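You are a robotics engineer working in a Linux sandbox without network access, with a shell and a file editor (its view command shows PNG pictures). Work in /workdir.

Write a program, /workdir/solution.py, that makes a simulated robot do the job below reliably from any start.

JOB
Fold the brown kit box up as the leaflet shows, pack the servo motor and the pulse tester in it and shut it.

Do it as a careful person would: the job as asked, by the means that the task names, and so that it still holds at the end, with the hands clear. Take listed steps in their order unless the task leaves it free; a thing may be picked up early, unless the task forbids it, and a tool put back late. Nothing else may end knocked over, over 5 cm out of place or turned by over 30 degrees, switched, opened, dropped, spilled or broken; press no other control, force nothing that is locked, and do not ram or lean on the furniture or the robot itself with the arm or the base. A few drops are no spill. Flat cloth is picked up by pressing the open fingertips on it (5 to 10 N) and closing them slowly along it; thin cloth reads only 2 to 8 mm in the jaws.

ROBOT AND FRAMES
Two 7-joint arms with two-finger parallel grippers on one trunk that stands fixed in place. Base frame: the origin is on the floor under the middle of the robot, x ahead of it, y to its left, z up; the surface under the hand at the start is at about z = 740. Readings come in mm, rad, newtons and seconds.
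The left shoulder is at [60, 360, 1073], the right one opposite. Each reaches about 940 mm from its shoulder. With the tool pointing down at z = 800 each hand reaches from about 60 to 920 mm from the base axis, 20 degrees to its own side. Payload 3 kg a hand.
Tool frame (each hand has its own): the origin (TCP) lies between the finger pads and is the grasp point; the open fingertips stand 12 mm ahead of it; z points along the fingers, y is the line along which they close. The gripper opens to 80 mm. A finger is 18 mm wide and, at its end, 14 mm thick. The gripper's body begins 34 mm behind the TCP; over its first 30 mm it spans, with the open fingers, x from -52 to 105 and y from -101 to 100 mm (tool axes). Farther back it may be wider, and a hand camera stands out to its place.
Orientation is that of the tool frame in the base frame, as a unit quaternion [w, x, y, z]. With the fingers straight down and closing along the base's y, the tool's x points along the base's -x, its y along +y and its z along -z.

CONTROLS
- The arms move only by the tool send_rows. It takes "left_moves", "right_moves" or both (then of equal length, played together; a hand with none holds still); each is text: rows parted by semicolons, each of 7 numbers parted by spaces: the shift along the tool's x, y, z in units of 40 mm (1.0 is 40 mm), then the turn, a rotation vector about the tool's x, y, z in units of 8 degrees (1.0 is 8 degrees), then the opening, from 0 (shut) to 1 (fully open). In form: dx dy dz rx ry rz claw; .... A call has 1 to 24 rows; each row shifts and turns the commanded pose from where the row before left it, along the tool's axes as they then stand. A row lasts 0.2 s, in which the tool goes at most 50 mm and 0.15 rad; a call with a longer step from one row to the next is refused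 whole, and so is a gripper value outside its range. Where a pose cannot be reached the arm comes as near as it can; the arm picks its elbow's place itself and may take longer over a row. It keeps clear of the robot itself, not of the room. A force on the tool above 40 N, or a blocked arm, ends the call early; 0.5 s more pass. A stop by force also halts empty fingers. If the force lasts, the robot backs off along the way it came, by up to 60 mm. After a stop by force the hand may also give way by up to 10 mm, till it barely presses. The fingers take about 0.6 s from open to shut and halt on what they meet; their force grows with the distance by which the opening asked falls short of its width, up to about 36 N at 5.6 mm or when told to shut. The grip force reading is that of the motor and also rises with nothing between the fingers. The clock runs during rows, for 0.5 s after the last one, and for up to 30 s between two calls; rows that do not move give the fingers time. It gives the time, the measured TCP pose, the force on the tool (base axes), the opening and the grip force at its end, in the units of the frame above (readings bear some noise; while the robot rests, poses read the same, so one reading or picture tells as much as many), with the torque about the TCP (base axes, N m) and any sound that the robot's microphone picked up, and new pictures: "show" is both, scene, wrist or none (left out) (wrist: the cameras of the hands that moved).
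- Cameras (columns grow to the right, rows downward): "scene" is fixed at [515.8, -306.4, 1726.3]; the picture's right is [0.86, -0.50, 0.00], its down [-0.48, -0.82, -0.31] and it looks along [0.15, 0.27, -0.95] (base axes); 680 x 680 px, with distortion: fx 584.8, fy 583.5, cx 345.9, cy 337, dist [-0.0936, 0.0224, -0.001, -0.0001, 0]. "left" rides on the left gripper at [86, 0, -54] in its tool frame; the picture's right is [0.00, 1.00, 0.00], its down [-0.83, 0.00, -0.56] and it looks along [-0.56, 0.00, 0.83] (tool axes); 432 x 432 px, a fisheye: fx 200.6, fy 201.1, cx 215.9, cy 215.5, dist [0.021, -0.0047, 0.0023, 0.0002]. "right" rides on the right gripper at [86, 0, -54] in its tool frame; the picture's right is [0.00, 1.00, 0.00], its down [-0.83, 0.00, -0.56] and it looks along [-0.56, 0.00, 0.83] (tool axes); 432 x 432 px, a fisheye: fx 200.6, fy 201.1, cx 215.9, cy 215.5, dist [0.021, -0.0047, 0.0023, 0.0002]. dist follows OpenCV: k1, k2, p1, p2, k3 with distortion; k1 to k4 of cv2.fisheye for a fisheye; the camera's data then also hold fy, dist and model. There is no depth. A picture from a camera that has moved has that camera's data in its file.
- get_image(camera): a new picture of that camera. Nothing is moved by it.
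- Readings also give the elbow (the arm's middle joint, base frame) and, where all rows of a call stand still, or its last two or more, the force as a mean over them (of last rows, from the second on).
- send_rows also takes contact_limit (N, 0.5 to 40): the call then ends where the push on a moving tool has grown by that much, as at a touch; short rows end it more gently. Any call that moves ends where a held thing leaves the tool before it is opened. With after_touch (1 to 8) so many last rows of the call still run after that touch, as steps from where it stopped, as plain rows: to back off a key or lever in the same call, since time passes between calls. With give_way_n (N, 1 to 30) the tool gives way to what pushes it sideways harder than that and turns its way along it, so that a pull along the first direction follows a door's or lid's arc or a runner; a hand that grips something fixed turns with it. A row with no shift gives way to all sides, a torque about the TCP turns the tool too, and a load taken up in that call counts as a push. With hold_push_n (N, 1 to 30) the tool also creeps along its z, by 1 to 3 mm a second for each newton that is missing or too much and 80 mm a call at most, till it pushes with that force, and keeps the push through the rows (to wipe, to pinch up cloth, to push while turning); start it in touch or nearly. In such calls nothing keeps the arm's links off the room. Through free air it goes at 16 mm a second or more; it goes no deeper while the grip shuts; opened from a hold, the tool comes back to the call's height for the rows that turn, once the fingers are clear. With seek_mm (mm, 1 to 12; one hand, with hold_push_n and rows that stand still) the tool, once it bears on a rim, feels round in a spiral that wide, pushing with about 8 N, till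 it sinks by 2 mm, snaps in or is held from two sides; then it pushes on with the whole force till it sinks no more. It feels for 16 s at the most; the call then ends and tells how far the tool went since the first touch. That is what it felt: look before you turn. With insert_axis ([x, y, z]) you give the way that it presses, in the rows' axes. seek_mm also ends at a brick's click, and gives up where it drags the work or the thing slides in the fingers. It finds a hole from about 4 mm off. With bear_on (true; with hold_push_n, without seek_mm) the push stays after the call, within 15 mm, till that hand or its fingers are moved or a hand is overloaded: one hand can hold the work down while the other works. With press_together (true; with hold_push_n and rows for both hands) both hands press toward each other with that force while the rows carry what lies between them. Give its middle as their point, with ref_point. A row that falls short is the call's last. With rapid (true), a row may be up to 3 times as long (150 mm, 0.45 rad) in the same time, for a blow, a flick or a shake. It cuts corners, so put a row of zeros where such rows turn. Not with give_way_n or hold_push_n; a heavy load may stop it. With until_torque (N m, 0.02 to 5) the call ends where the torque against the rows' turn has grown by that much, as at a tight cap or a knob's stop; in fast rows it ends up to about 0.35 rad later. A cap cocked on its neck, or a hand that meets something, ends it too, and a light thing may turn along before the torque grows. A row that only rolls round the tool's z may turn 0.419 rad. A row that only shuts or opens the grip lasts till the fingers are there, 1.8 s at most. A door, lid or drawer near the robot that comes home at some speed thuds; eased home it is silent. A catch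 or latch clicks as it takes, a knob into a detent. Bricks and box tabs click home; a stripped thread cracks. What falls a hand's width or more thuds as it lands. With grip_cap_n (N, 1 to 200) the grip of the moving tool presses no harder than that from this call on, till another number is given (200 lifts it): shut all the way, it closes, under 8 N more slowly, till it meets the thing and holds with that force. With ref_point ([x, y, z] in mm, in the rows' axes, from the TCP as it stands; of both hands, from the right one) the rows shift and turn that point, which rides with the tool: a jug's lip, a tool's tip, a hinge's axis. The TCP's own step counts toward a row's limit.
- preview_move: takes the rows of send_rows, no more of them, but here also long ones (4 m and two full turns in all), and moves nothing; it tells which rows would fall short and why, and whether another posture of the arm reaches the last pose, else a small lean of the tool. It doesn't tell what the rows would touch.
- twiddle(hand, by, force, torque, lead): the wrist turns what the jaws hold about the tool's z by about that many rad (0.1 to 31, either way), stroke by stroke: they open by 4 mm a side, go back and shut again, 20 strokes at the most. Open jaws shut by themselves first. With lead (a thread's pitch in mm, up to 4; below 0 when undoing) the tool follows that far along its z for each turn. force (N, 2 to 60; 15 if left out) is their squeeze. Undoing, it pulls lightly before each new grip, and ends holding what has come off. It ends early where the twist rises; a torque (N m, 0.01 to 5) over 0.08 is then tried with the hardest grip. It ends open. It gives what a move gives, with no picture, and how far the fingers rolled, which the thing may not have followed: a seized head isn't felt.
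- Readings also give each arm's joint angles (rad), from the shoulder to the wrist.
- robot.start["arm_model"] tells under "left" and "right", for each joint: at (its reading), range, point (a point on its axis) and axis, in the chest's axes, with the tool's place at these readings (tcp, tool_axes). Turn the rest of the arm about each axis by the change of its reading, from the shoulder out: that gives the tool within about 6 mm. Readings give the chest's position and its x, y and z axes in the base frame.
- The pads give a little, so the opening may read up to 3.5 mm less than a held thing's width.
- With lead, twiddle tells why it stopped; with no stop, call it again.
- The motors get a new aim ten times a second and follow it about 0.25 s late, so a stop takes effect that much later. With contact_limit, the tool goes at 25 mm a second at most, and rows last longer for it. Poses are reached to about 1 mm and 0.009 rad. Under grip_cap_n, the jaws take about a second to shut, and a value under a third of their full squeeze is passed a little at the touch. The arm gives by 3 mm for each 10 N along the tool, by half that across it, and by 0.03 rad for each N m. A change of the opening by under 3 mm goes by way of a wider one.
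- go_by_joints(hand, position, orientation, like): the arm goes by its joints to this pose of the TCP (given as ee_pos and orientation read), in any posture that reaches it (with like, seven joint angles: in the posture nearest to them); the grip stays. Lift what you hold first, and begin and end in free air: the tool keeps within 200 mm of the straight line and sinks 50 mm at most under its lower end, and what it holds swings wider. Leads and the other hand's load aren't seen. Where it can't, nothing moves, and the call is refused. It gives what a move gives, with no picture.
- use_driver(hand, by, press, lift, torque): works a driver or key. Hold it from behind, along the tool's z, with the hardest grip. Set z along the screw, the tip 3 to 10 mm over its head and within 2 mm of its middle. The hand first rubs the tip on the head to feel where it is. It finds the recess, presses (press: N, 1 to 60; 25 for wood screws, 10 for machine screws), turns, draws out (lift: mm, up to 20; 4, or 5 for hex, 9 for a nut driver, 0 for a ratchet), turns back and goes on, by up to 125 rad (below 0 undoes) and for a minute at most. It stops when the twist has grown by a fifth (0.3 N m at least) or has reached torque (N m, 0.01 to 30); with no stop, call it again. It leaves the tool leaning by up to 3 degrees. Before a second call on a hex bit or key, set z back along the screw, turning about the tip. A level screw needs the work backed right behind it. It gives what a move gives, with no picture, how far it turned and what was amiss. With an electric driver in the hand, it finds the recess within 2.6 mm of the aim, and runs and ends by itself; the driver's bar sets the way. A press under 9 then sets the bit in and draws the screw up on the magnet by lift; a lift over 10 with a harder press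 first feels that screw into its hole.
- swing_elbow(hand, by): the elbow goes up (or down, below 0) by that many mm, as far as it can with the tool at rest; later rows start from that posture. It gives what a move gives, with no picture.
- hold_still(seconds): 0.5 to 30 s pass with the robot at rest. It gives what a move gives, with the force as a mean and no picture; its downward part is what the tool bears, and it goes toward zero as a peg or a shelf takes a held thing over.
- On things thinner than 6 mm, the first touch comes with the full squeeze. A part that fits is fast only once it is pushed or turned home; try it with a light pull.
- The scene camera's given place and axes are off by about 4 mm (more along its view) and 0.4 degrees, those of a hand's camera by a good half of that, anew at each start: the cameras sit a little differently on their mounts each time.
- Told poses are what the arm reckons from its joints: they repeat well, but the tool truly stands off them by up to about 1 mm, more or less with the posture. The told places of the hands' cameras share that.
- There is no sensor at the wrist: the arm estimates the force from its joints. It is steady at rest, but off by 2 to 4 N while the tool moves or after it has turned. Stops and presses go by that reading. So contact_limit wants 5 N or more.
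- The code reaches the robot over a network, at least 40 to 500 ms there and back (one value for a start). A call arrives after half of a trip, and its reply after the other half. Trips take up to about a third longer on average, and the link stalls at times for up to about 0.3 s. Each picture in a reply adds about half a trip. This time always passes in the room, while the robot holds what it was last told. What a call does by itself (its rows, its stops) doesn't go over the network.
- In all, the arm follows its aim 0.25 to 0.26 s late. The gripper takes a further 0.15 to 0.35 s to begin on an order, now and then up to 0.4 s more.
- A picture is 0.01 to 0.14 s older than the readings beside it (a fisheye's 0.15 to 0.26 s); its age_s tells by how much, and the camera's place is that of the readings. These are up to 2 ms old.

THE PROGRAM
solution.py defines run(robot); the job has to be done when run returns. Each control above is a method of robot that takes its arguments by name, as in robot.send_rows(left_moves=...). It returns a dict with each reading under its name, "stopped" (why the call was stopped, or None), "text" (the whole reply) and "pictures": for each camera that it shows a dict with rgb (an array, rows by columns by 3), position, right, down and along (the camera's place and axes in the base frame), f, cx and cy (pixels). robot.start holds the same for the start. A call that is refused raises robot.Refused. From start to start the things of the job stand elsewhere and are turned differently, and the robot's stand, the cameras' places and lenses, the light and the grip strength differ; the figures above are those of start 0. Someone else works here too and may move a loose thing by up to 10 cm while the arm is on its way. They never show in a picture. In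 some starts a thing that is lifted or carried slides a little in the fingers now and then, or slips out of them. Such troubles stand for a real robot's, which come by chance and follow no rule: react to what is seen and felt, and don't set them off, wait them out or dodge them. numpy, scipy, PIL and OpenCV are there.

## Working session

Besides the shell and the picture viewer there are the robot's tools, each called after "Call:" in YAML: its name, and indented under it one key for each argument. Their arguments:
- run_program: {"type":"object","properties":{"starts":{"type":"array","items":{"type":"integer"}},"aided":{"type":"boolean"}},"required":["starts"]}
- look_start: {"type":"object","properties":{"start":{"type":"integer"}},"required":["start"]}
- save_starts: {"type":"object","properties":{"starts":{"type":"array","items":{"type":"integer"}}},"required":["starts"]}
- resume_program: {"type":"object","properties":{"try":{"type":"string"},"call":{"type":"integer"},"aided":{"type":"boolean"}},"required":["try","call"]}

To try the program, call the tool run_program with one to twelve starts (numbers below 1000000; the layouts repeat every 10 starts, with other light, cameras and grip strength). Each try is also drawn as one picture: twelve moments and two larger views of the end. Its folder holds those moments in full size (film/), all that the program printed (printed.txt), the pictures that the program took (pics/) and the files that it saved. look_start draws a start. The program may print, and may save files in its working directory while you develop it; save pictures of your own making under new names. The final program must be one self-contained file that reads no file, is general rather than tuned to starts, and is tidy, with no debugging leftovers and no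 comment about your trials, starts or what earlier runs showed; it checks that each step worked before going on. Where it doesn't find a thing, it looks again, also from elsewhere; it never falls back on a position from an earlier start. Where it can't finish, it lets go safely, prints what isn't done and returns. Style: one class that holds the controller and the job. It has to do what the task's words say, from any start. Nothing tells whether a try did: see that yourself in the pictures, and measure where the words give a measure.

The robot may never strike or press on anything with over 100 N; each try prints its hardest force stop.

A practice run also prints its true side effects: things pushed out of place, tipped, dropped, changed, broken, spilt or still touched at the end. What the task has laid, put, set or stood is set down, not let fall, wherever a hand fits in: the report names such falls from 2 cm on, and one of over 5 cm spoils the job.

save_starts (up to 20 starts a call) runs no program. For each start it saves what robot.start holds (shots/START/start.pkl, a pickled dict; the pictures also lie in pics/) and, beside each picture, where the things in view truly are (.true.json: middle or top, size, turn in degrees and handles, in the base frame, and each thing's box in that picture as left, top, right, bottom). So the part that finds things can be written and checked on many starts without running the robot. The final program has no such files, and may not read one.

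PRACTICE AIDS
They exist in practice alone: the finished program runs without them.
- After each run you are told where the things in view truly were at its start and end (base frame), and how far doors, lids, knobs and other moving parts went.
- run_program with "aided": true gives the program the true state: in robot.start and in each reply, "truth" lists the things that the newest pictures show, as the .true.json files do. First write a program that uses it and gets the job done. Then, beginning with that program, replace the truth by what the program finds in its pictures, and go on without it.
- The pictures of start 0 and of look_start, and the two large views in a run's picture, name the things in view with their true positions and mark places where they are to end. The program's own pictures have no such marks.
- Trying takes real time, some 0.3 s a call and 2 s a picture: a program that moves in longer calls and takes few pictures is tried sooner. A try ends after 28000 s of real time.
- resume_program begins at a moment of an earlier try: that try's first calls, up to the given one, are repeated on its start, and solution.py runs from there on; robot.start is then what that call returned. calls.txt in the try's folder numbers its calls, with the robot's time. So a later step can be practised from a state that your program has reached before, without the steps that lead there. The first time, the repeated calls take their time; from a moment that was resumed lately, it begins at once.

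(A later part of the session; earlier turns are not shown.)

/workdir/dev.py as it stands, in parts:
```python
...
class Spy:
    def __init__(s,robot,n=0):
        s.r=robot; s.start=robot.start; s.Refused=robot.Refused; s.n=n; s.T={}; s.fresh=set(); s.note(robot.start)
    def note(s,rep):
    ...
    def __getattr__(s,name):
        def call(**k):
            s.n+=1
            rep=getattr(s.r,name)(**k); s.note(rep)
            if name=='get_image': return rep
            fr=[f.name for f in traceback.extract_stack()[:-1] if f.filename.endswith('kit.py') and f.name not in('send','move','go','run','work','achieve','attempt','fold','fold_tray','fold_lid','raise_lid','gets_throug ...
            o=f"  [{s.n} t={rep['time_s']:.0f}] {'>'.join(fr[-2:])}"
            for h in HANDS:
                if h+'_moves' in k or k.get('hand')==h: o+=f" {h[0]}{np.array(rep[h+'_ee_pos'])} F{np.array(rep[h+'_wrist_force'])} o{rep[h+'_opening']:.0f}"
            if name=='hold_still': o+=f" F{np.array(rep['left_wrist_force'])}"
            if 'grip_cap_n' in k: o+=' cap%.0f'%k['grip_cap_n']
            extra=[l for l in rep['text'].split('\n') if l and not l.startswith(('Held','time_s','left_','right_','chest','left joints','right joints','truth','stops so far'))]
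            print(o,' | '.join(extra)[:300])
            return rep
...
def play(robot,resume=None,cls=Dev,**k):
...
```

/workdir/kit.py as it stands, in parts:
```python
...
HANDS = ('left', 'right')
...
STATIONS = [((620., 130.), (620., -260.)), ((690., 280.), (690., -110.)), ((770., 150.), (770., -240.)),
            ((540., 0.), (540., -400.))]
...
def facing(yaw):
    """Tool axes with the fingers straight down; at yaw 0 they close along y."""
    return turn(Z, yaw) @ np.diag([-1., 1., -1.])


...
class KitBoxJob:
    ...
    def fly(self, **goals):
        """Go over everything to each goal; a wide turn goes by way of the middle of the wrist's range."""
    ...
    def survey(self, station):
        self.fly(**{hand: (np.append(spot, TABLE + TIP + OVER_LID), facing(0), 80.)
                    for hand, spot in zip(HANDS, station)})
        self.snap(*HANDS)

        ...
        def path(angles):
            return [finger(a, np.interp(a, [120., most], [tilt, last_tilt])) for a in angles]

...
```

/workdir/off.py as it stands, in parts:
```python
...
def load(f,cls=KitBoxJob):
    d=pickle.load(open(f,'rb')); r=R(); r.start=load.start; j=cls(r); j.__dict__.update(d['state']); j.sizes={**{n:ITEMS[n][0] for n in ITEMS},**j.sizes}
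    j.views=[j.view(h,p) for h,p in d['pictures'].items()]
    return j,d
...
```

```bash
cd /workdir; head -42 runs/043_start53/log.txt | cut -c1-200; ls runs/043_start53 | head -30; head -c 1500 runs/043_start53/calls.txt
```

```text
  [1 t=2] survey>fly l[ 619.1  130.2 1012. ] F[1.2 1.1 0. ] o80 r[ 620.  -260.2 1012.4] F[-1. -1.  0.] o80 
  [2 t=3] survey>snap l[ 619.2  130.5 1012. ] F[1.4 0.4 0. ] o80 r[ 620.  -260.1 1012.5] F[-0.4 -1.  -0.5] o80 
  [3 t=11] hover>fly l[666.6  87.7 902.5] F[-2.3 -0.3 -2.3] o80 r[ 727.7 -185.1  903.2] F[ 1.7 -3.9  0.9] o80 
  [4 t=12] hover>fly l[666.7  87.9 902.3] F[-1.8 -1.2 -2.2] o80 r[ 727.8 -185.2  903. ] F[ 1.5 -4.8  0.1] o80 
  [5 t=15] hover>lower_elbows l[666.4  87.4 902. ] F[ 0.7  0.9 -1.4] o80 
  [6 t=17] hover>lower_elbows r[ 728.1 -185.6  903.6] F[ 2.1 -3.2 -1.2] o80 
  [7 t=18] hover>snap l[666.5  87.7 902.1] F[-0.5 -0.6 -0.4] o80 r[ 727.9 -185.2  903.3] F[ 1.9 -3.5  0.1] o80 
EDGE [540.    0.   -0.1] BOX [671.3  13.1  12.4] [671.  14.  13.]
=== step 1 at call 7: fold the far side
== bring the box to the edge
  [8 t=23] survey>fly l[ 619.8  130.  1012.7] F[ 1.7  1.1 -1. ] o80 r[ 620.8 -259.8 1012.3] F[ 0.5 -0.1 -0.8] o80 
  [9 t=24] survey>snap l[ 619.8  130.2 1012.7] F[ 1.1  1.3 -0.8] o80 r[ 620.7 -259.9 1012.4] F[-0.2 -0.3 -0.6] o80 
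ITEM servo motor True [753. 216.  95.]  truth [756. 218. -95.] tilt 0
ITEM pulse tester True [883.3 134.5  76. ]  truth [ 882.  136. -103.] tilt 0
== set the servo motor aside
== set the pulse tester aside
  [10 t=30] hover>fly l[637.4 213.3 902.4] F[-1.6 -1.   0.2] o80 r[ 757.3 -330.3  902.2] F[ 0.7 -3.  -0.3] o80 
  [11 t=31] hover>fly l[637.2 214.4 823.3] F[-1.6  0.7 -1.7] o80 r[ 757.  -330.8  823.1] F[ 0.8 -4.  -0.4] o80 
  [12 t=32] hover>snap l[637.4 214.3 823.2] F[-0.8  0.4 -2.7] o80 r[ 757.1 -330.6  822.9] F[ 1.1 -3.4 -1.3] o80 
BOX [671.1  12.4  12.5]  cpu 0.8
ERR [ 0.1 -1.6 -0.5]  
  [13 t=35] shift_box>slide_blank l[619.4 208.8 822.5] F[-1.6 -0.5 -1.8] o0 r[ 739.5 -335.   822.8] F[ 2.2 -3.6 -0.9] o0 
  [14 t=36] shift_box>slide_blank l[619.2 209.7 777.7] F[-2.3  0.  -0.8] o0 r[ 739.4 -334.2  777.8] F[ 1.3 -3.6  1. ] o0 
  [15 t=38] shift_box>slide_blank l[619.8 209.  761. ] F[ 0.2  0.4 -1.3] o0 r[ 739.9 -334.9  761.1] F[ 1.1 -3.7  0.6] o0 
  [16 t=40] shift_box>slide_blank l[619.8 209.5 752.5] F[-1.9 -0.7  0.8] o0 stopped in row 8 (left hand): the force on the tool changed by as much as was asked; the commanded pose now lies on the row'
  [17 t=41] shift_box>slide_blank l[618.8 208.9 753.7] F[-2.7 -0.4  0.9] o0 
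  [18 t=44] shift_box>slide_blank r[ 739.8 -335.   752.5] F[ 0.5 -1.   1.3] o0 stopped in row 9 (right hand): the force on the tool changed by as much as was asked; the commanded pose now lies on the 
  [19 t=44] shift_box>slide_blank r[ 739.9 -335.3  753.7] F[ 0.7 -0.4  1.1] o0 
  [20 t=46] shift_box>slide_blank l[621.  202.1 753.6] F[-1.7  3.4  0.1] o0 r[ 738.2 -327.7  753.3] F[ 2.7 -4.1  0. ] o0 
  [21 t=46] shift_box>slide_blank l[620.9 201.9 753.5] F[-2.   5.7 -0.5] o0 r[ 737.8 -327.9  753.3] F[ 2.5 -6.3 -0.6] o0 
  [22 t=51] shift_box>slide_blank l[574.1  72.4 752.7] F[-0.7  5.1  1.3] o0 r[ 572.5 -470.4  752.8] F[ 0.8 -4.9  1.1] o0 
  [23 t=53] shift_box>slide_blank l[573.3  79.5 753.3] F[-0.1 -0.2  1.2] o0 r[ 571.7 -477.4  753.6] F[ 1.1  1.2 -0.7] o0 
  [24 t=54] fly>rise l[573.8  79.6 902.4] F[-2.4 -1.   0.3] o0 r[ 571.9 -477.7  902.2] F[ 1.6 -0.8 -1.3] o0 
  [25 t=56] hover>fly l[591.4 -48.8 902.5] F[-0.6 -0.6 -0.7] o80 r[ 590.7 -328.3  902.4] F[-0.1 -0.9  1.1] o80 
  [26 t=58] hover>lower_elbows r[ 591.  -329.   901.8] F[ 0.7 -0.2  0.7] o80 
  [27 t=59] hover>snap l[591.2 -49.1 902.5] F[-1.3 -0.6  0.1] o80 r[ 590.9 -328.8  902. ] F[0.1 0.  0.7] o80 
BOX [ 581.9 -125.    -0.2] fs=-2 cpu 0.4
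ERR [-0.1 -1.  -0.2]  
  [28 t=62] fold_far>approach l[553.9 -66.8 805.8] F[-0.8 -1.5  0.5] o80 r[ 679.5 -183.7  821.5] F[-0.2 -0.2 -1. ] o80 
  [29 t=63] fold_far>approach l[554.2 -67.3 760.5] F[-1.4  0.1  1. ] o80 r[ 680.2 -183.3  776.9] F[-2.3 -0.7  0.8] o80 
  [30 t=65] fold_side>fold_far l[551.4 -66.6 757.6] F[-2.9  0.6  8.5] o80 r[ 680.1 -183.9  768.4] F[-2.4 -2.   4.7] o80 
  [31 t=67] fold_side>fold_far r[ 664.7 -183.4  771.1] F[ 1.2 -0.9 -0.4] o80 
box_0012_x.pkl
box_0027_x.pkl
box_0038_x.pkl
box_0046_x.pkl
calls.txt
film
film.png
item_0009_p.pkl
item_0009_s.pkl
item_0048_p.pkl
item_0048_s.pkl
log.txt
pics
printed.txt
solution.py
top_01.pkl
top_02.pkl
1 2.2 s send_rows
2 3.4 s send_rows
3 11.0 s send_rows
4 11.8 s send_rows
5 14.7 s swing_elbow
6 16.9 s swing_elbow
7 18.1 s send_rows
8 22.9 s send_rows
9 24.1 s send_rows
10 30.2 s send_rows
11 31.2 s send_rows
12 32.5 s send_rows
13 34.8 s send_rows
14 36.5 s send_rows
15 37.9 s send_rows
16 40.2 s send_rows
17 41.1 s send_rows
18 43.6 s send_rows
19 44.5 s send_rows
20 45.7 s send_rows
21 46.5 s send_rows
22 51.4 s send_rows
23 52.6 s send_rows
24 54.5 s send_rows
25 56.5 s send_rows
26 57.7 s swing_elbow
27 58.9 s send_rows
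28 61.7 s send_rows
29 63.3 s send_rows
30 65.2 s send_rows
31 66.6 s send_rows
32 68.2 s send_rows
33 69.0 s send_rows
34 74.5 s send_rows
35 77.3 s send_rows
36 79.2 s send_rows
37 81.2 s send_rows
38 82.4 s send_rows
39 88.1 s send_rows
40 89.7 s send_rows
41 91.0 s send_rows
42 92.2 s send_rows
43 94.0 s send_rows
44 95.9 s send_rows
45 99.5 s send_rows
46 100.7 s send_rows
47 106.2 s send_rows
48 107.5 s send_rows
49 112.4 s send_rows
50 113.3 s send_rows
51 114.1 s send_rows
```

View /workdir/runs/043_start53/film.png

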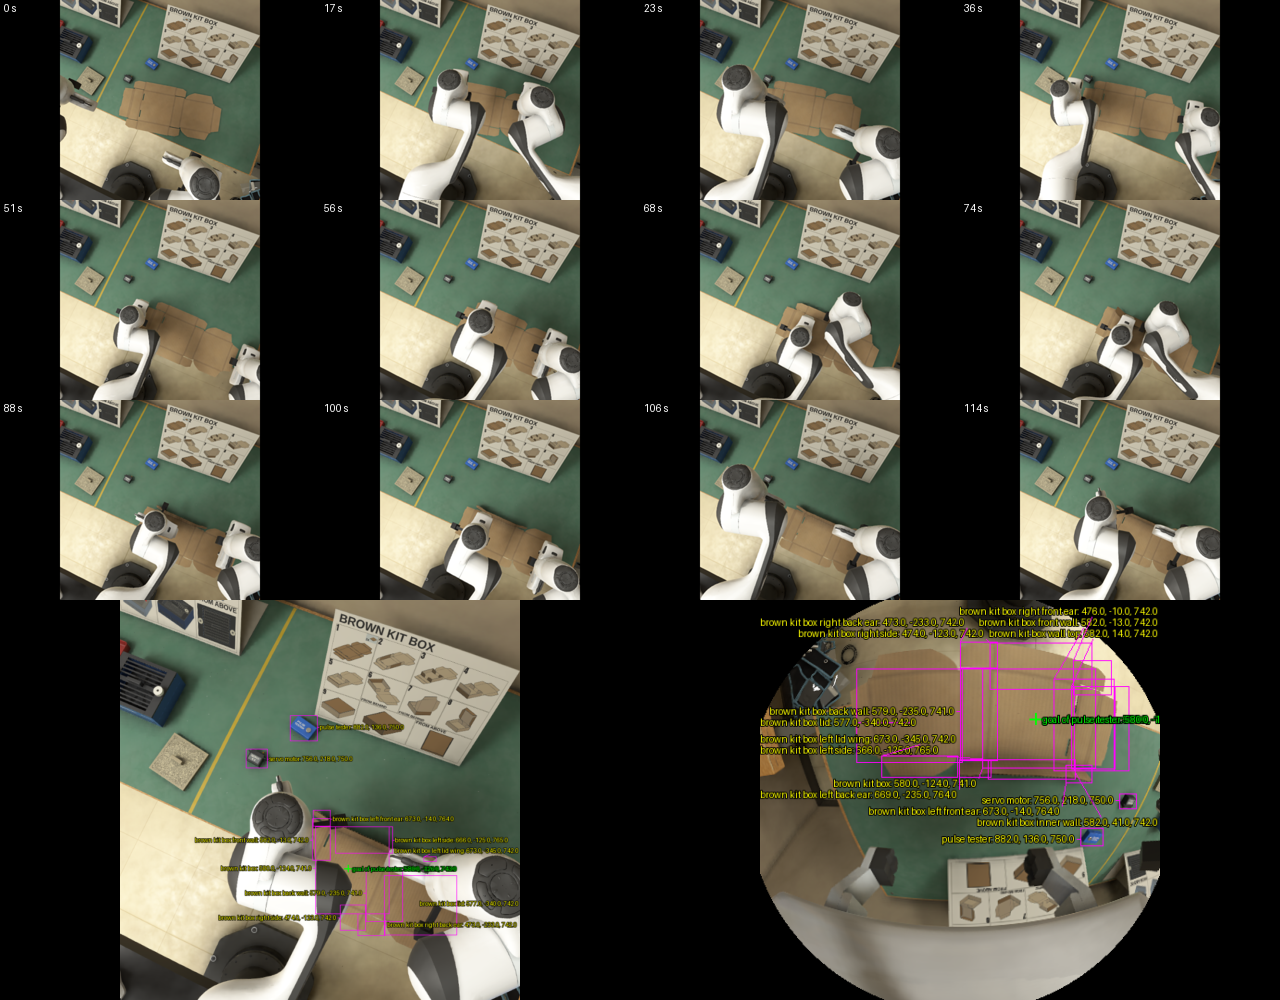

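```bash
cd /workdir; python - <<'E'
p='dev.py'; s=open(p).read()
s=s.replace("""o{rep[h+'_opening']:.0f}"
""","""o{rep[h+'_opening']:.0f}"
            s.joints.write(f"{s.n} {'>'.join(fr[-2:])} "+' '.join(f"{h[0]} {np.array(rep[h+'_ee_pos']).round()} E{np.array(rep[h+'_elbow']).round()} q{[round(q,2) for q in rep[h+'_joint angles']]}" for h in HANDS)+'\\n')
""")
s=s.replace("s.T={}; s.fresh=set(); s.note","s.T={}; s.fresh=set(); s.joints=open('joints.txt','w',buffering=1); s.note")
open(p,'w').write(s)
E
cat > solution.py <<'E'
import sys; sys.path.insert(0,'/workdir')
import dev
def run(robot): dev.play(robot,use_truth=False,stop_after=2)
E
grep -n "joints" dev.py | cut -c1-150; cat kin.py | head -60
```

```text
10:        s.r=robot; s.start=robot.start; s.Refused=robot.Refused; s.n=n; s.T={}; s.fresh=set(); s.joints=open('joints.txt','w',buffering=1); s.note(
23:            s.joints.write(f"{s.n} {'>'.join(fr[-2:])} "+' '.join(f"{h[0]} {np.array(rep[h+'_ee_pos']).round()} E{np.array(rep[h+'_elbow']).round()
26:            extra=[l for l in rep['text'].split('\n') if l and not l.startswith(('Held','time_s','left_','right_','chest','left joints','right join
import numpy as np, pickle
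from lib import *
ST=pickle.load(open('/workdir/shots/0/start.pkl','rb'))
class Arm:
    def __init__(s,h):
        m=ST['arm_model'][h]; s.q0=np.array(m['at']); s.lim=np.array(m['range']); s.P=np.array(m['point'])+[0,0,1073]
        s.A=np.array([unit(a) for a in m['axis']]); s.tcp=np.array(m['tcp'])+[0,0,1073]; s.Rt=np.array(m['tool_axes']).T
    def fk(s,q):
        R=np.eye(3); t=np.zeros(3); P=[];A=[]
        for i in range(7):
            P.append(R@s.P[i]+t); A.append(R@s.A[i])
            Ri=Rot.from_rotvec(A[-1]*(q[i]-s.q0[i])).as_matrix()
            R=Ri@R; t=Ri@(t-P[-1])+P[-1]
        return R@s.tcp+t,R@s.Rt,np.array(P),np.array(A)
    def ik(s,p,R,q=None,n=150):
        q=s.q0.copy() if q is None else q.copy()
        for _ in range(n):
            p1,R1,P,A=s.fk(q)
            e=np.r_[(p-p1)/300,Rot.from_matrix(R@R1.T).as_rotvec()]
            if np.linalg.norm(e)<1e-4: break
            J=np.vstack([np.cross(A,p1-P).T/300,A.T])
            d=J.T@np.linalg.solve(J@J.T+1e-3*np.eye(6),e); d*=min(1,0.2/np.abs(d).max())
            q=np.clip(q+d,s.lim[:,0],s.lim[:,1])
        return q,np.linalg.norm(e[:3])*300,np.degrees(np.linalg.norm(e[3:]))
if __name__=='__main__':
    np.set_printoptions(precision=2)
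    r=Arm('right'); l=Arm('left')
    for xe in(545,596):
        B=Frame(xe+35,-110,0)
        for phi in(10,15,20,25):
            p,R=B.pose((129,-55,5),rot(Y,phi)@yawR(90),(0,-40,12))
            print(xe,phi,'far side',*r.ik(p,R))
        for v in(55,-147,-180):
            print(xe,'left',v,*l.ik(*B.pose((-25,v,0),yawR(-90))))
        print(xe,'left lean',*l.ik(*B.pose((-25,-160,0),rot(X,-15)@yawR(-90))))
```

Call:
run_program:
  starts: [53,57]
  aided: true

```text
start 53: the program ran to its end; ended at 115 s after 50 calls; force stops 0; side effects: none; picture: runs/044_start53/film.png
truly, at the start (base frame, mm): brown kit box middle [671.0, 14.0, 741.0], turned -167.0 degrees; servo motor middle [756.0, 218.0, 750.0], turned -95.0 degrees; brown kit box inside top [671.0, 12.0, 743.0], turned -167.0 degrees; pulse tester middle [882.0, 136.0, 750.0], turned -103.0 degrees; brown kit box right back ear middle [592.0, -117.0, 741.0], turned to 0.0 degrees (shut 90.0, open 0.0); brown kit box right lid wing middle [625.0, -221.0, 741.0], turned to 0.0 degrees (shut 90.0, open 0.0); brown kit box right side middle [568.0, -9.0, 741.0], turned to 0.0 degrees (shut 90.0, open 0.0); brown kit box inner wall middle [635.0, 175.0, 741.0], turned to 0.0 degrees (shut 90.0, open 0.0); brown kit box lid middle [718.0, -197.0, 741.0], turned to 0.0 degrees (shut 90.0, open 0.0); brown kit box back wall middle [695.0, -94.0, 741.0], turned to -0.0 degrees (shut 90.0, open 0.0); brown kit box wall top middle [641.0, 149.0, 741.0], turned to -0.0 degrees (shut 90.0, open 0.0); clogged carbon filter middle [660.0, 410.0, 754.0], turned -99.0 degrees; brown kit box right front ear middle [543.0, 101.0, 741.0], turned to -0.0 degrees (shut 90.0, open 0.0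); brown kit box front wall middle [647.0, 122.0, 741.0], turned to -0.0 degrees (shut 90.0, open 0.0); brown kit box lid flap middle [740.0, -296.0, 741.0], turned to 0.0 degrees (shut 90.0, open 0.0); brown kit box left front ear middle [749.0, 146.0, 741.0], turned to -0.0 degrees (shut 90.0, open 0.0)
truly, at the end (base frame, mm): brown kit box middle [579.0, -124.0, 742.0], turned 179.0 degrees; servo motor middle [756.0, 218.0, 750.0], turned -95.0 degrees; brown kit box inside top [579.0, -126.0, 743.0], turned 179.0 degrees; pulse tester middle [882.0, 136.0, 750.0], turned -103.0 degrees; brown kit box left front ear middle [672.0, -14.0, 764.0], turned to -9.4 degrees (shut 90.0, open 0.0); brown kit box wall top middle [582.0, 14.0, 742.0], turned to -0.1 degrees (shut 90.0, open 0.0); brown kit box inner wall middle [582.0, 41.0, 742.0], turned to 0.1 degrees (shut 90.0, open 0.0); brown kit box front wall middle [581.0, -13.0, 742.0], turned to -0.0 degrees (shut 90.0, open 0.0); brown kit box right front ear middle [476.0, -10.0, 742.0], turned to 0.0 degrees (shut 90.0, open 0.0); brown kit box left side middle [665.0, -126.0, 765.0], turned to 79.4 degrees (shut 90.0, open 0.0); brown kit box left back ear middle [667.0, -236.0, 764.0], turned to -9.4 degrees (shut 90.0, open 0.0); brown kit box right side middle [473.0, -122.0, 742.0], turned to 0.0 degrees (shut 90.0, open 0.0); brown kit box back wall middle [577.0, -235.0, 742.0], turned to 0.0 degrees (shut 90.0, open 0.0); brown kit box lid middle [574.0, -340.0, 742.0], turned to -0.0 degrees (shut 90.0, open 0.0); brown kit box left lid wing middle [670.0, -346.0, 742.0], turned to 0.0 degrees (shut 90.0, open 0.0); brown kit box right back ear middle [471.0, -232.0, 742.0], turned to 0.1 degrees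 (shut 90.0, open 0.0)
truly, parts that move: brown kit box right back ear turns from 90 (shut) to 0 (open) degrees: 0 at the start, 0 to 0.1 on the way, 0.1 at the end; brown kit box right lid wing turns from 90 (shut) to 0 (open) degrees: 0 at the start, 0 to 0 on the way, 0 at the end; brown kit box right side turns from 90 (shut) to 0 (open) degrees: 0 at the start, 0 to 0 on the way, 0 at the end; brown kit box inner wall turns from 90 (shut) to 0 (open) degrees: 0 at the start, 0 to 0.1 on the way, 0.1 at the end; brown kit box lid turns from 90 (shut) to 0 (open) degrees: 0 at the start, -0.9 to 0.1 on the way, -0 at the end; brown kit box back wall turns from 90 (shut) to 0 (open) degrees: -0 at the start, -1.8 to 0.1 on the way, 0 at the end; brown kit box wall top turns from 90 (shut) to 0 (open) degrees: -0 at the start, -0.1 to -0 on the way, -0.1 at the end; brown kit box right front ear turns from 90 (shut) to 0 (open) degrees: -0 at the start, -0 to -0 on the way, 0 at the end

start 57: the program ran to its end; ended at 147 s after 62 calls; force stops 0; side effects: none; picture: runs/044_start57/film.png
truly, at the start (base frame, mm): brown kit box middle [712.0, 0.0, 741.0], turned -164.0 degrees; servo motor middle [734.0, 214.0, 750.0], turned 170.0 degrees; brown kit box inside top [712.0, -2.0, 743.0], turned -164.0 degrees; pulse tester middle [828.0, 304.0, 750.0], turned 115.0 degrees; brown kit box right back ear middle [641.0, -136.0, 741.0], turned to 0.0 degrees (shut 90.0, open 0.0); brown kit box right side middle [610.0, -30.0, 741.0], turned to -0.0 degrees (shut 90.0, open 0.0); brown kit box right lid wing middle [681.0, -238.0, 741.0], turned to 0.0 degrees (shut 90.0, open 0.0); clogged carbon filter middle [660.0, 410.0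, 754.0], turned -99.0 degrees; brown kit box back wall middle [742.0, -107.0, 741.0], turned to -0.0 degrees (shut 90.0, open 0.0); brown kit box lid middle [772.0, -208.0, 741.0], turned to 0.0 degrees (shut 90.0, open 0.0); brown kit box right front ear middle [579.0, 78.0, 741.0], turned to -0.0 degrees (shut 90.0, open 0.0); white knob nut middle [800.0, 515.0, 823.0], turned -90.0 degrees; brown kit box front wall middle [681.0, 106.0, 741.0], turned to -0.0 degrees (shut 90.0, open 0.0); brown kit box lid flap middle [800.0, -305.0, 741.0], turned to 0.0 degrees (shut 90.0, open 0.0); brown kit box inner wall middle [666.0, 158.0, 741.0], turned to 0.0 degrees (shut 90.0, open 0.0); brown kit box left back ear middle [844.0, -77.0, 742.0], turned to 0.0 degrees (shut 90.0, open 0.0)
truly, at the end (base frame, mm): brown kit box middle [580.0, -124.0, 742.0], turned 180.0 degrees; servo motor middle [745.0, 257.0, 750.0], turned 168.0 degrees; brown kit box inside top [580.0, -126.0, 743.0], turned 180.0 degrees; pulse tester middle [828.0, 304.0, 750.0], turned 115.0 degrees; brown kit box right front ear middle [487.0, -13.0, 764.0], turned to -18.5 degrees (shut 90.0, open 0.0); brown kit box right side middle [495.0, -124.0, 765.0], turned to 81.2 degrees (shut 90.0, open 0.0); brown kit box lid middle [578.0, -341.0, 742.0], turned to -0.1 degrees (shut 90.0, open 0.0); brown kit box right lid wing middle [483.0, -343.0, 742.0], turned to 0.0 degrees (shut 90.0, open 0.0); brown kit box front wall middle [581.0, -14.0, 742.0], turned to 0.0 degrees (shut 90.0, open 0.0); brown kit box right back ear middle [485.0, -232.0, 764.0], turned to -18.5 degrees (shut 90.0, open 0.0); brown kit box wall top middle [581.0, 14.0, 742.0], turned to -0.3 degrees (shut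 90.0, open 0.0); brown kit box back wall middle [579.0, -235.0, 742.0], turned to 0.1 degrees (shut 90.0, open 0.0); brown kit box inner wall middle [581.0, 41.0, 742.0], turned to 0.2 degrees (shut 90.0, open 0.0); brown kit box left front ear middle [672.0, -13.0, 764.0], turned to -10.6 degrees (shut 90.0, open 0.0); brown kit box lid flap middle [577.0, -442.0, 742.0], turned to -0.0 degrees (shut 90.0, open 0.0); brown kit box left side middle [666.0, -125.0, 765.0], turned to 79.7 degrees (shut 90.0, open 0.0)
truly, parts that move: brown kit box right back ear turns from 90 (shut) to 0 (open) degrees: 0 at the start, -32.6 to 0.1 on the way, -18.5 at the end; brown kit box right side turns from 90 (shut) to 0 (open) degrees: -0 at the start, -0 to 148.3 on the way, 81.2 at the end; brown kit box right lid wing turns from 90 (shut) to 0 (open) degrees: 0 at the start, 0 to 0 on the way, 0 at the end; brown kit box back wall turns from 90 (shut) to 0 (open) degrees: -0 at the start, -1.8 to 0.2 on the way, 0.1 at the end; brown kit box lid turns from 90 (shut) to 0 (open) degrees: 0 at the start, -0.9 to 0 on the way, -0.1 at the end; brown kit box right front ear turns from 90 (shut) to 0 (open) degrees: -0 at the start, -32.6 to -0 on the way, -18.5 at the end; brown kit box front wall turns from 90 (shut) to 0 (open) degrees: -0 at the start, -0 to 3 on the way, 0 at the end; brown kit box lid flap turns from 90 (shut) to 0 (open) degrees: 0 at the start, 0 to 0 on the way, -0 at the end
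```

```bash
cd /workdir; for s in 53 57; do echo == $s; awk 'NR<=8 || /hover>snap|lower_elb|press>bear/' runs/044_start$s/joints.txt | sed 's/, / /g; s/\. / /g; s/  */ /g' | cut -c1-200; done; python -c "
import pickle
m=pickle.load(open('/workdir/shots/0/start.pkl','rb'))['arm_model']
for h in m:
  print(h); 
  for k,v in m[h].items(): print(' ',k,v)
"
```

```text
== 53
1 survey>fly l [ 619 130 1012.] E[ 204 313 1362.] q[0.21 0.23 0.19 1.93 -0.05 0.99 0.43] r [ 620 -260 1012.] E[ 179 -340 1376.] q[0.16 0.12 0.02 2.07 -0.0 0.95 0.18]
2 survey>snap l [ 619 130 1012.] E[ 204 313 1362.] q[0.21 0.23 0.19 1.93 -0.05 0.98 0.42] r [ 620 -260 1012.] E[ 179 -340 1376.] q[0.16 0.12 0.02 2.07 -0.0 0.95 0.18]
3 hover>fly l [666 88 903.] E[ 292 304 1296.] q[0.12 0.57 0.34 1.74 -0.24 0.87 -0.78] r [ 728 -185 903.] E[ 309 -323 1281.] q[0.08 0.63 0.21 1.62 -0.15 0.91 -1.44]
4 hover>fly l [667 88 902.] E[ 292 304 1296.] q[0.12 0.57 0.34 1.74 -0.24 0.87 -0.78] r [ 728 -185 903.] E[ 309 -323 1282.] q[0.08 0.63 0.21 1.62 -0.15 0.91 -1.44]
5 hover>lower_elbows l [667 88 902.] E[ 192 76 1166.] q[1.4 1.22 -1.37 1.66 1.23 1.35 -1.54] r [ 728 -186 903.] E[ 308 -323 1282.] q[0.08 0.63 0.21 1.62 -0.15 0.91 -1.44]
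6 hover>lower_elbows l [667 87 902.] E[ 192 76 1166.] q[1.4 1.22 -1.37 1.66 1.23 1.35 -1.54] r [ 728 -186 904.] E[ 350 -472 1173.] q[-0.63 1.18 1.29 1.55 -1.16 1.32 -0.98]
7 hover>snap l [667 88 902.] E[ 192 76 1166.] q[1.4 1.22 -1.37 1.66 1.23 1.35 -1.54] r [ 728 -185 903.] E[ 350 -472 1173.] q[-0.63 1.18 1.29 1.54 -1.16 1.32 -0.98]
8 survey>fly l [ 620 130 1013.] E[ 145 69 1195.] q[1.56 1.2 -1.66 1.83 1.19 1.55 -0.29] r [ 619 -260 1012.] E[ 224 -513 1310.] q[-1.12 0.7 1.49 2.02 -0.77 1.18 0.69]
12 hover>snap l [637 214 822.] E[ 200 77 1158.] q[1.36 1.22 -1.27 1.94 1.34 1.18 -1.83] r [ 758 -330 823.] E[ 336 -525 1133.] q[-0.78 1.28 1.19 1.49 -1.23 1.23 -1.19]
25 hover>lower_elbows l [591 -48 902.] E[ 129 59 1178.] q[1.61 1.17 -1.32 1.65 1.17 1.3 -1.51] r [ 590 -330 902.] E[ 221 -624 1180.] q[-1.29 1.21 1.52 2.18 -1.3 1.33 -0.73]
26 hover>snap l [591 -48 902.] E[ 129 59 1178.] q[1.61 1.17 -1.32 1.65 1.17 1.3 -1.51] r [ 590 -329 902.] E[ 221 -623 1180.] q[-1.29 1.21 1.52 2.18 -1.3 1.33 -0.73]
37 hover>snap l [627 -49 903.] E[ 166 66 1168.] q[1.48 1.19 -1.29 1.5 1.16 1.33 -1.49] r [ 625 -330 902.] E[ 244 -611 1173.] q[-1.21 1.23 1.49 2.05 -1.29 1.35 -0.76]
41 press>bear l [586 -26 755.] E[ 161 58 1146.] q[1.46 1.2 -0.99 1.67 1.19 0.99 -3.14] r [ 625 -330 902.] E[ 244 -611 1173.] q[-1.21 1.23 1.49 2.05 -1.29 1.35 -0.76]
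45 hover>snap l [542 -48 902.] E[ 82 57 1192.] q[1.77 1.13 -1.35 1.81 1.18 1.27 -1.54] r [ 535 -329 903.] E[ 182 -638 1192.] q[-1.43 1.18 1.57 2.36 -1.29 1.3 -0.66]
== 57
1 survey>fly l [ 619 130 1012.] E[ 205 314 1362.] q[0.19 0.23 0.22 1.93 -0.06 0.99 0.43] r [ 620 -260 1012.] E[ 179 -338 1376.] q[0.19 0.13 -0.01 2.07 0.0 0.95 0.17]
2 survey>snap l [ 619 130 1012.] E[ 205 315 1362.] q[0.19 0.23 0.22 1.93 -0.06 0.99 0.43] r [ 620 -260 1012.] E[ 179 -338 1376.] q[0.19 0.12 -0.01 2.07 0.0 0.95 0.17]
3 hover>fly l [702 75 902.] E[ 314 298 1269.] q[0.13 0.69 0.35 1.56 -0.27 0.94 -0.72] r [ 780 -194 902.] E[ 339 -320 1238.] q[0.09 0.79 0.19 1.34 -0.16 1.03 -1.54]
4 hover>lower_elbows l [702 75 902.] E[ 368 415 1165.] q[-0.43 1.2 1.29 1.49 -1.17 1.34 -0.33] r [ 780 -195 902.] E[ 338 -320 1239.] q[0.09 0.79 0.19 1.35 -0.16 1.03 -1.55]
5 hover>lower_elbows l [702 75 902.] E[ 368 415 1166.] q[-0.43 1.2 1.29 1.49 -1.17 1.34 -0.34] r [ 780 -195 902.] E[ 364 -424 1173.] q[-0.45 1.13 1.1 1.29 -1.0 1.29 -1.2]
6 hover>snap l [702 75 902.] E[ 368 415 1166.] q[-0.43 1.2 1.29 1.49 -1.17 1.34 -0.34] r [ 779 -194 902.] E[ 364 -424 1173.] q[-0.45 1.13 1.1 1.29 -1.0 1.29 -1.2]
7 survey>fly l [ 621 130 1013.] E[ 292 474 1272.] q[-0.78 0.86 1.46 1.86 -0.9 1.31 0.95] r [ 620 -260 1011.] E[ 207 -460 1347.] q[-1.07 0.47 1.35 2.04 -0.53 1.05 0.54]
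8 survey>snap l [ 620 130 1012.] E[ 292 474 1273.] q[-0.78 0.86 1.46 1.86 -0.9 1.31 0.95] r [ 620 -261 1011.] E[ 207 -460 1347.] q[-1.07 0.47 1.35 2.04 -0.53 1.05 0.54]
24 hover>snap l [664 199 822.] E[ 334 521 1148.] q[-0.78 1.25 1.26 1.82 -1.32 1.2 -0.34] r [ 820 -336 823.] E[ 367 -459 1121.] q[-0.53 1.28 1.0 1.13 -1.03 1.22 -1.44]
38 hover>lower_elbows l [591 -49 903.] E[ 373 374 1164.] q[-0.31 1.23 1.37 1.64 -1.24 1.36 -0.31] r [ 593 -329 902.] E[ 222 -622 1180.] q[-1.29 1.21 1.51 2.17 -1.3 1.33 -0.73]
39 hover>snap l [590 -49 903.] E[ 373 374 1164.] q[-0.31 1.23 1.37 1.64 -1.24 1.36 -0.31] r [ 592 -329 902.] E[ 222 -622 1181.] q[-1.29 1.21 1.51 2.17 -1.3 1.32 -0.73]
50 hover>snap l [626 -47 902.] E[ 375 357 1158.] q[-0.25 1.24 1.33 1.5 -1.22 1.37 -0.39] r [ 628 -328 902.] E[ 246 -608 1175.] q[-1.2 1.22 1.48 2.05 -1.29 1.33 -0.78]
54 press>bear l [586 -25 754.] E[ 385 385 1092.] q[-0.32 1.42 1.2 1.67 -1.45 1.19 -1.85] r [ 628 -328 902.] E[ 246 -609 1175.] q[-1.2 1.22 1.48 2.05 -1.29 1.33 -0.78]
55 press>bear l [586 -25 754.] E[ 385 385 1092.] q[-0.32 1.42 1.2 1.67 -1.45 1.19 -1.85] r [ 628 -328 902.] E[ 246 -609 1175.] q[-1.2 1.22 1.48 2.05 -1.29 1.33 -0.78]
62 hover>snap l [541 -48 902.] E[ 361 386 1197.] q[-0.35 1.11 1.34 1.82 -1.16 1.25 -0.25] r [ 537 -327 902.] E[ 184 -635 1197.] q[-1.42 1.16 1.56 2.36 -1.28 1.28 -0.67]
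left
  at [0.17191, -0.13806, 0.12043, 2.20802, 0.0192, 1.07058, 0.28187]
  range [[-2.86234, 2.86234], [-1.72788, 1.72788], [-2.86234, 2.86234], [0.10472, 3.03687], [-2.86234, 2.86234], [-0.57596, 3.12414], [-3.64774, 2.07694]]
  point [[60.0, 360.0, 0.0], [60.0, 360.0, 0.0], [17.1, 367.4, 313.0], [95.4, 343.8, 324.3], [456.6, 237.4, 212.5], [456.6, 237.4, 212.5], [541.1, 212.9, 105.6]]
  axis [[0.0, 0.0, -1.0], [0.1711, 0.9852, 0.0], [0.1356, -0.0236, -0.9905], [0.2872, 0.9577, 0.0165], [-0.8428, 0.2444, 0.4795], [0.2784, 0.9605, -0.0003], [-0.0001, 0.0004, 1.0]]
  slides [False, False, False, False, False, False, False]
  tcp [541.1, 212.9, 5.6]
  tool_axes [[-1.0, 0.0002, -0.0001], [0.0002, 1.0, -0.0004], [0.0001, -0.0004, -1.0]]
right
  at [0.0932, -0.07278, 0.08866, 2.36719, 0.0089, 0.84648, 0.17645]
  range [[-2.86234, 2.86234], [-1.72788, 1.72788], [-2.86234, 2.86234], [0.10472, 3.03687], [-2.86234, 2.86234], [-0.57596, 3.12414], [-3.64774, 2.07694]]
  point [[60.0, -360.0, 0.0], [60.0, -360.0, 0.0], [37.1, -362.1, 315.2], [118.0, -347.2, 321.1], [455.0, -286.6, 128.7], [455.0, -286.6, 128.7], [541.7, -271.2, 21.7]]
  axis [[0.0, 0.0, 1.0], [-0.0931, 0.9957, 0.0], [-0.0725, -0.0068, 0.9973], [-0.1807, 0.9835, -0.0064], [0.7378, 0.1312, -0.6622], [-0.1749, 0.9846, 0.0002], [0.0005, 0.0003, -1.0]]
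  slides [False, False, False, False, False, False, False]
  tcp [541.7, -271.1, -78.3]
  tool_axes [[-1.0, 0.0006, -0.0005], [0.0006, 1.0, 0.0003], [0.0005, 0.0003, -1.0]]
```

```bash
cd /workdir; cat > t8.py <<'E'
import dev
from dev import *
class T(Dev):
    def show(s,tag,h):
        print(tag,h,np.array(s.reply[h+'_ee_pos']).round(),'E',np.array(s.reply[h+'_elbow']).round(),[round(q,2) for q in s.reply[h+'_joint angles']],'t',s.reply['time_s'],flush=True)
    def sw(s,h,by):
        s.reply=s.robot.swing_elbow(hand=h,by=float(by)); s.show('SWING %d'%by,h)
    def gj(s,h):
        try:
            s.reply=s.robot.go_by_joints(hand=h,position=list(s.reply[h+'_ee_pos']),orientation=list(s.reply[h+'_orientation']),like=[-0.7,1.2,1.35,1.7,-1.2,1.3,s.reply[h+'_joint angles'][6]]); s.show('JOINTS',h)
        except s.robot.Refused as e: print('REFUSED',e)
    def run(s):
        s.survey(STATIONS[0])
        for l,r in(((667,88),(728,-185)),((640,200),(700,-450)),((590,-49),(590,-330)),((750,-170),(760,-450))):
            s.fly(left=(np.array([*l,902.]),facing(-90),80.),right=(np.array([*r,902.]),facing(90),80.))
            for h in HANDS:
                s.show('AT',h)
                s.sw(h,1170-s.reply[h+'_elbow'][2])
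                s.gj(h)
                for up in(70,110,200):
                    s.sw(h,up); s.sw(h,1170-s.reply[h+'_elbow'][2])
                s.sw(h,300); s.gj(h)
                s.sw(h,300)
E
cat > solution.py <<'E'
import sys; sys.path.insert(0,'/workdir')
import dev,t8
def run(robot): dev.play(robot,cls=t8.T)
E
```

```text
(no output)
```

Call:
run_program:
  starts: [53]
  aided: true

```text
start 53: the program ran to its end; ended at 137 s after 72 calls; force stops 0; side effects: none; picture: runs/045_start53/film.png
truly, at the start (base frame, mm): brown kit box middle [671.0, 14.0, 741.0], turned -167.0 degrees; servo motor middle [756.0, 218.0, 750.0], turned -95.0 degrees; brown kit box inside top [671.0, 12.0, 743.0], turned -167.0 degrees; pulse tester middle [882.0, 136.0, 750.0], turned -103.0 degrees; brown kit box right back ear middle [592.0, -117.0, 741.0], turned to 0.0 degrees (shut 90.0, open 0.0); brown kit box right lid wing middle [625.0, -221.0, 741.0], turned to 0.0 degrees (shut 90.0, open 0.0); brown kit box right side middle [568.0, -9.0, 741.0], turned to 0.0 degrees (shut 90.0, open 0.0); brown kit box inner wall middle [635.0, 175.0, 741.0], turned to 0.0 degrees (shut 90.0, open 0.0); brown kit box lid middle [718.0, -197.0, 741.0], turned to 0.0 degrees (shut 90.0, open 0.0); brown kit box back wall middle [695.0, -94.0, 741.0], turned to -0.0 degrees (shut 90.0, open 0.0); brown kit box wall top middle [641.0, 149.0, 741.0], turned to -0.0 degrees (shut 90.0, open 0.0); clogged carbon filter middle [660.0, 410.0, 754.0], turned -99.0 degrees; brown kit box right front ear middle [543.0, 101.0, 741.0], turned to -0.0 degrees (shut 90.0, open 0.0); brown kit box front wall middle [647.0, 122.0, 741.0], turned to -0.0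 degrees (shut 90.0, open 0.0); brown kit box lid flap middle [740.0, -296.0, 741.0], turned to 0.0 degrees (shut 90.0, open 0.0); brown kit box left front ear middle [749.0, 146.0, 741.0], turned to -0.0 degrees (shut 90.0, open 0.0)
truly, at the end (base frame, mm): brown kit box middle [671.0, 14.0, 741.0], turned -167.0 degrees; servo motor middle [756.0, 218.0, 750.0], turned -95.0 degrees; brown kit box inside top [671.0, 12.0, 743.0], turned -167.0 degrees; pulse tester middle [882.0, 136.0, 750.0], turned -103.0 degrees; brown kit box back wall middle [695.0, -94.0, 741.0], turned to -0.0 degrees (shut 90.0, open 0.0); brown kit box lid middle [718.0, -197.0, 741.0], turned to 0.0 degrees (shut 90.0, open 0.0); brown kit box right back ear middle [592.0, -117.0, 741.0], turned to 0.0 degrees (shut 90.0, open 0.0); brown kit box left back ear middle [798.0, -71.0, 741.0], turned to 0.0 degrees (shut 90.0, open 0.0); brown kit box right lid wing middle [625.0, -221.0, 741.0], turned to 0.0 degrees (shut 90.0, open 0.0); brown kit box left lid wing middle [812.0, -180.0, 741.0], turned to 0.0 degrees (shut 90.0, open 0.0); brown kit box lid flap middle [740.0, -296.0, 741.0], turned to 0.0 degrees (shut 90.0, open 0.0); brown kit box right side middle [568.0, -9.0, 741.0], turned to 0.0 degrees (shut 90.0, open 0.0); brown kit box left side middle [774.0, 37.0, 741.0], turned to 0.0 degrees (shut 90.0, open 0.0); brown kit box front wall middle [647.0, 122.0, 741.0], turned to -0.0 degrees (shut 90.0, open 0.0); brown kit box right front ear middle [543.0, 101.0, 741.0], turned to -0.0 degrees (shut 90.0, open 0.0); brown kit box left front ear middle [749.0, 146.0, 741.0], turned to -0.0 degrees (shut 90.0, open 0.0)
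truly, parts that move: brown kit box right back ear turns from 90 (shut) to 0 (open) degrees: 0 at the start, 0 to 0 on the way, 0 at the end; brown kit box right lid wing turns from 90 (shut) to 0 (open) degrees: 0 at the start, 0 to 0 on the way, 0 at the end; brown kit box right side turns from 90 (shut) to 0 (open) degrees: 0 at the start, 0 to 0 on the way, 0 at the end; brown kit box inner wall turns from 90 (shut) to 0 (open) degrees: 0 at the start, 0 to 0 on the way, 0 at the end; brown kit box lid turns from 90 (shut) to 0 (open) degrees: 0 at the start, 0 to 0 on the way, 0 at the end; brown kit box back wall turns from 90 (shut) to 0 (open) degrees: -0 at the start, -0 to -0 on the way, -0 at the end; brown kit box wall top turns from 90 (shut) to 0 (open) degrees: -0 at the start, -0 to -0 on the way, -0 at the end; brown kit box right front ear turns from 90 (shut) to 0 (open) degrees: -0 at the start, -0 to -0 on the way, -0 at the end
```

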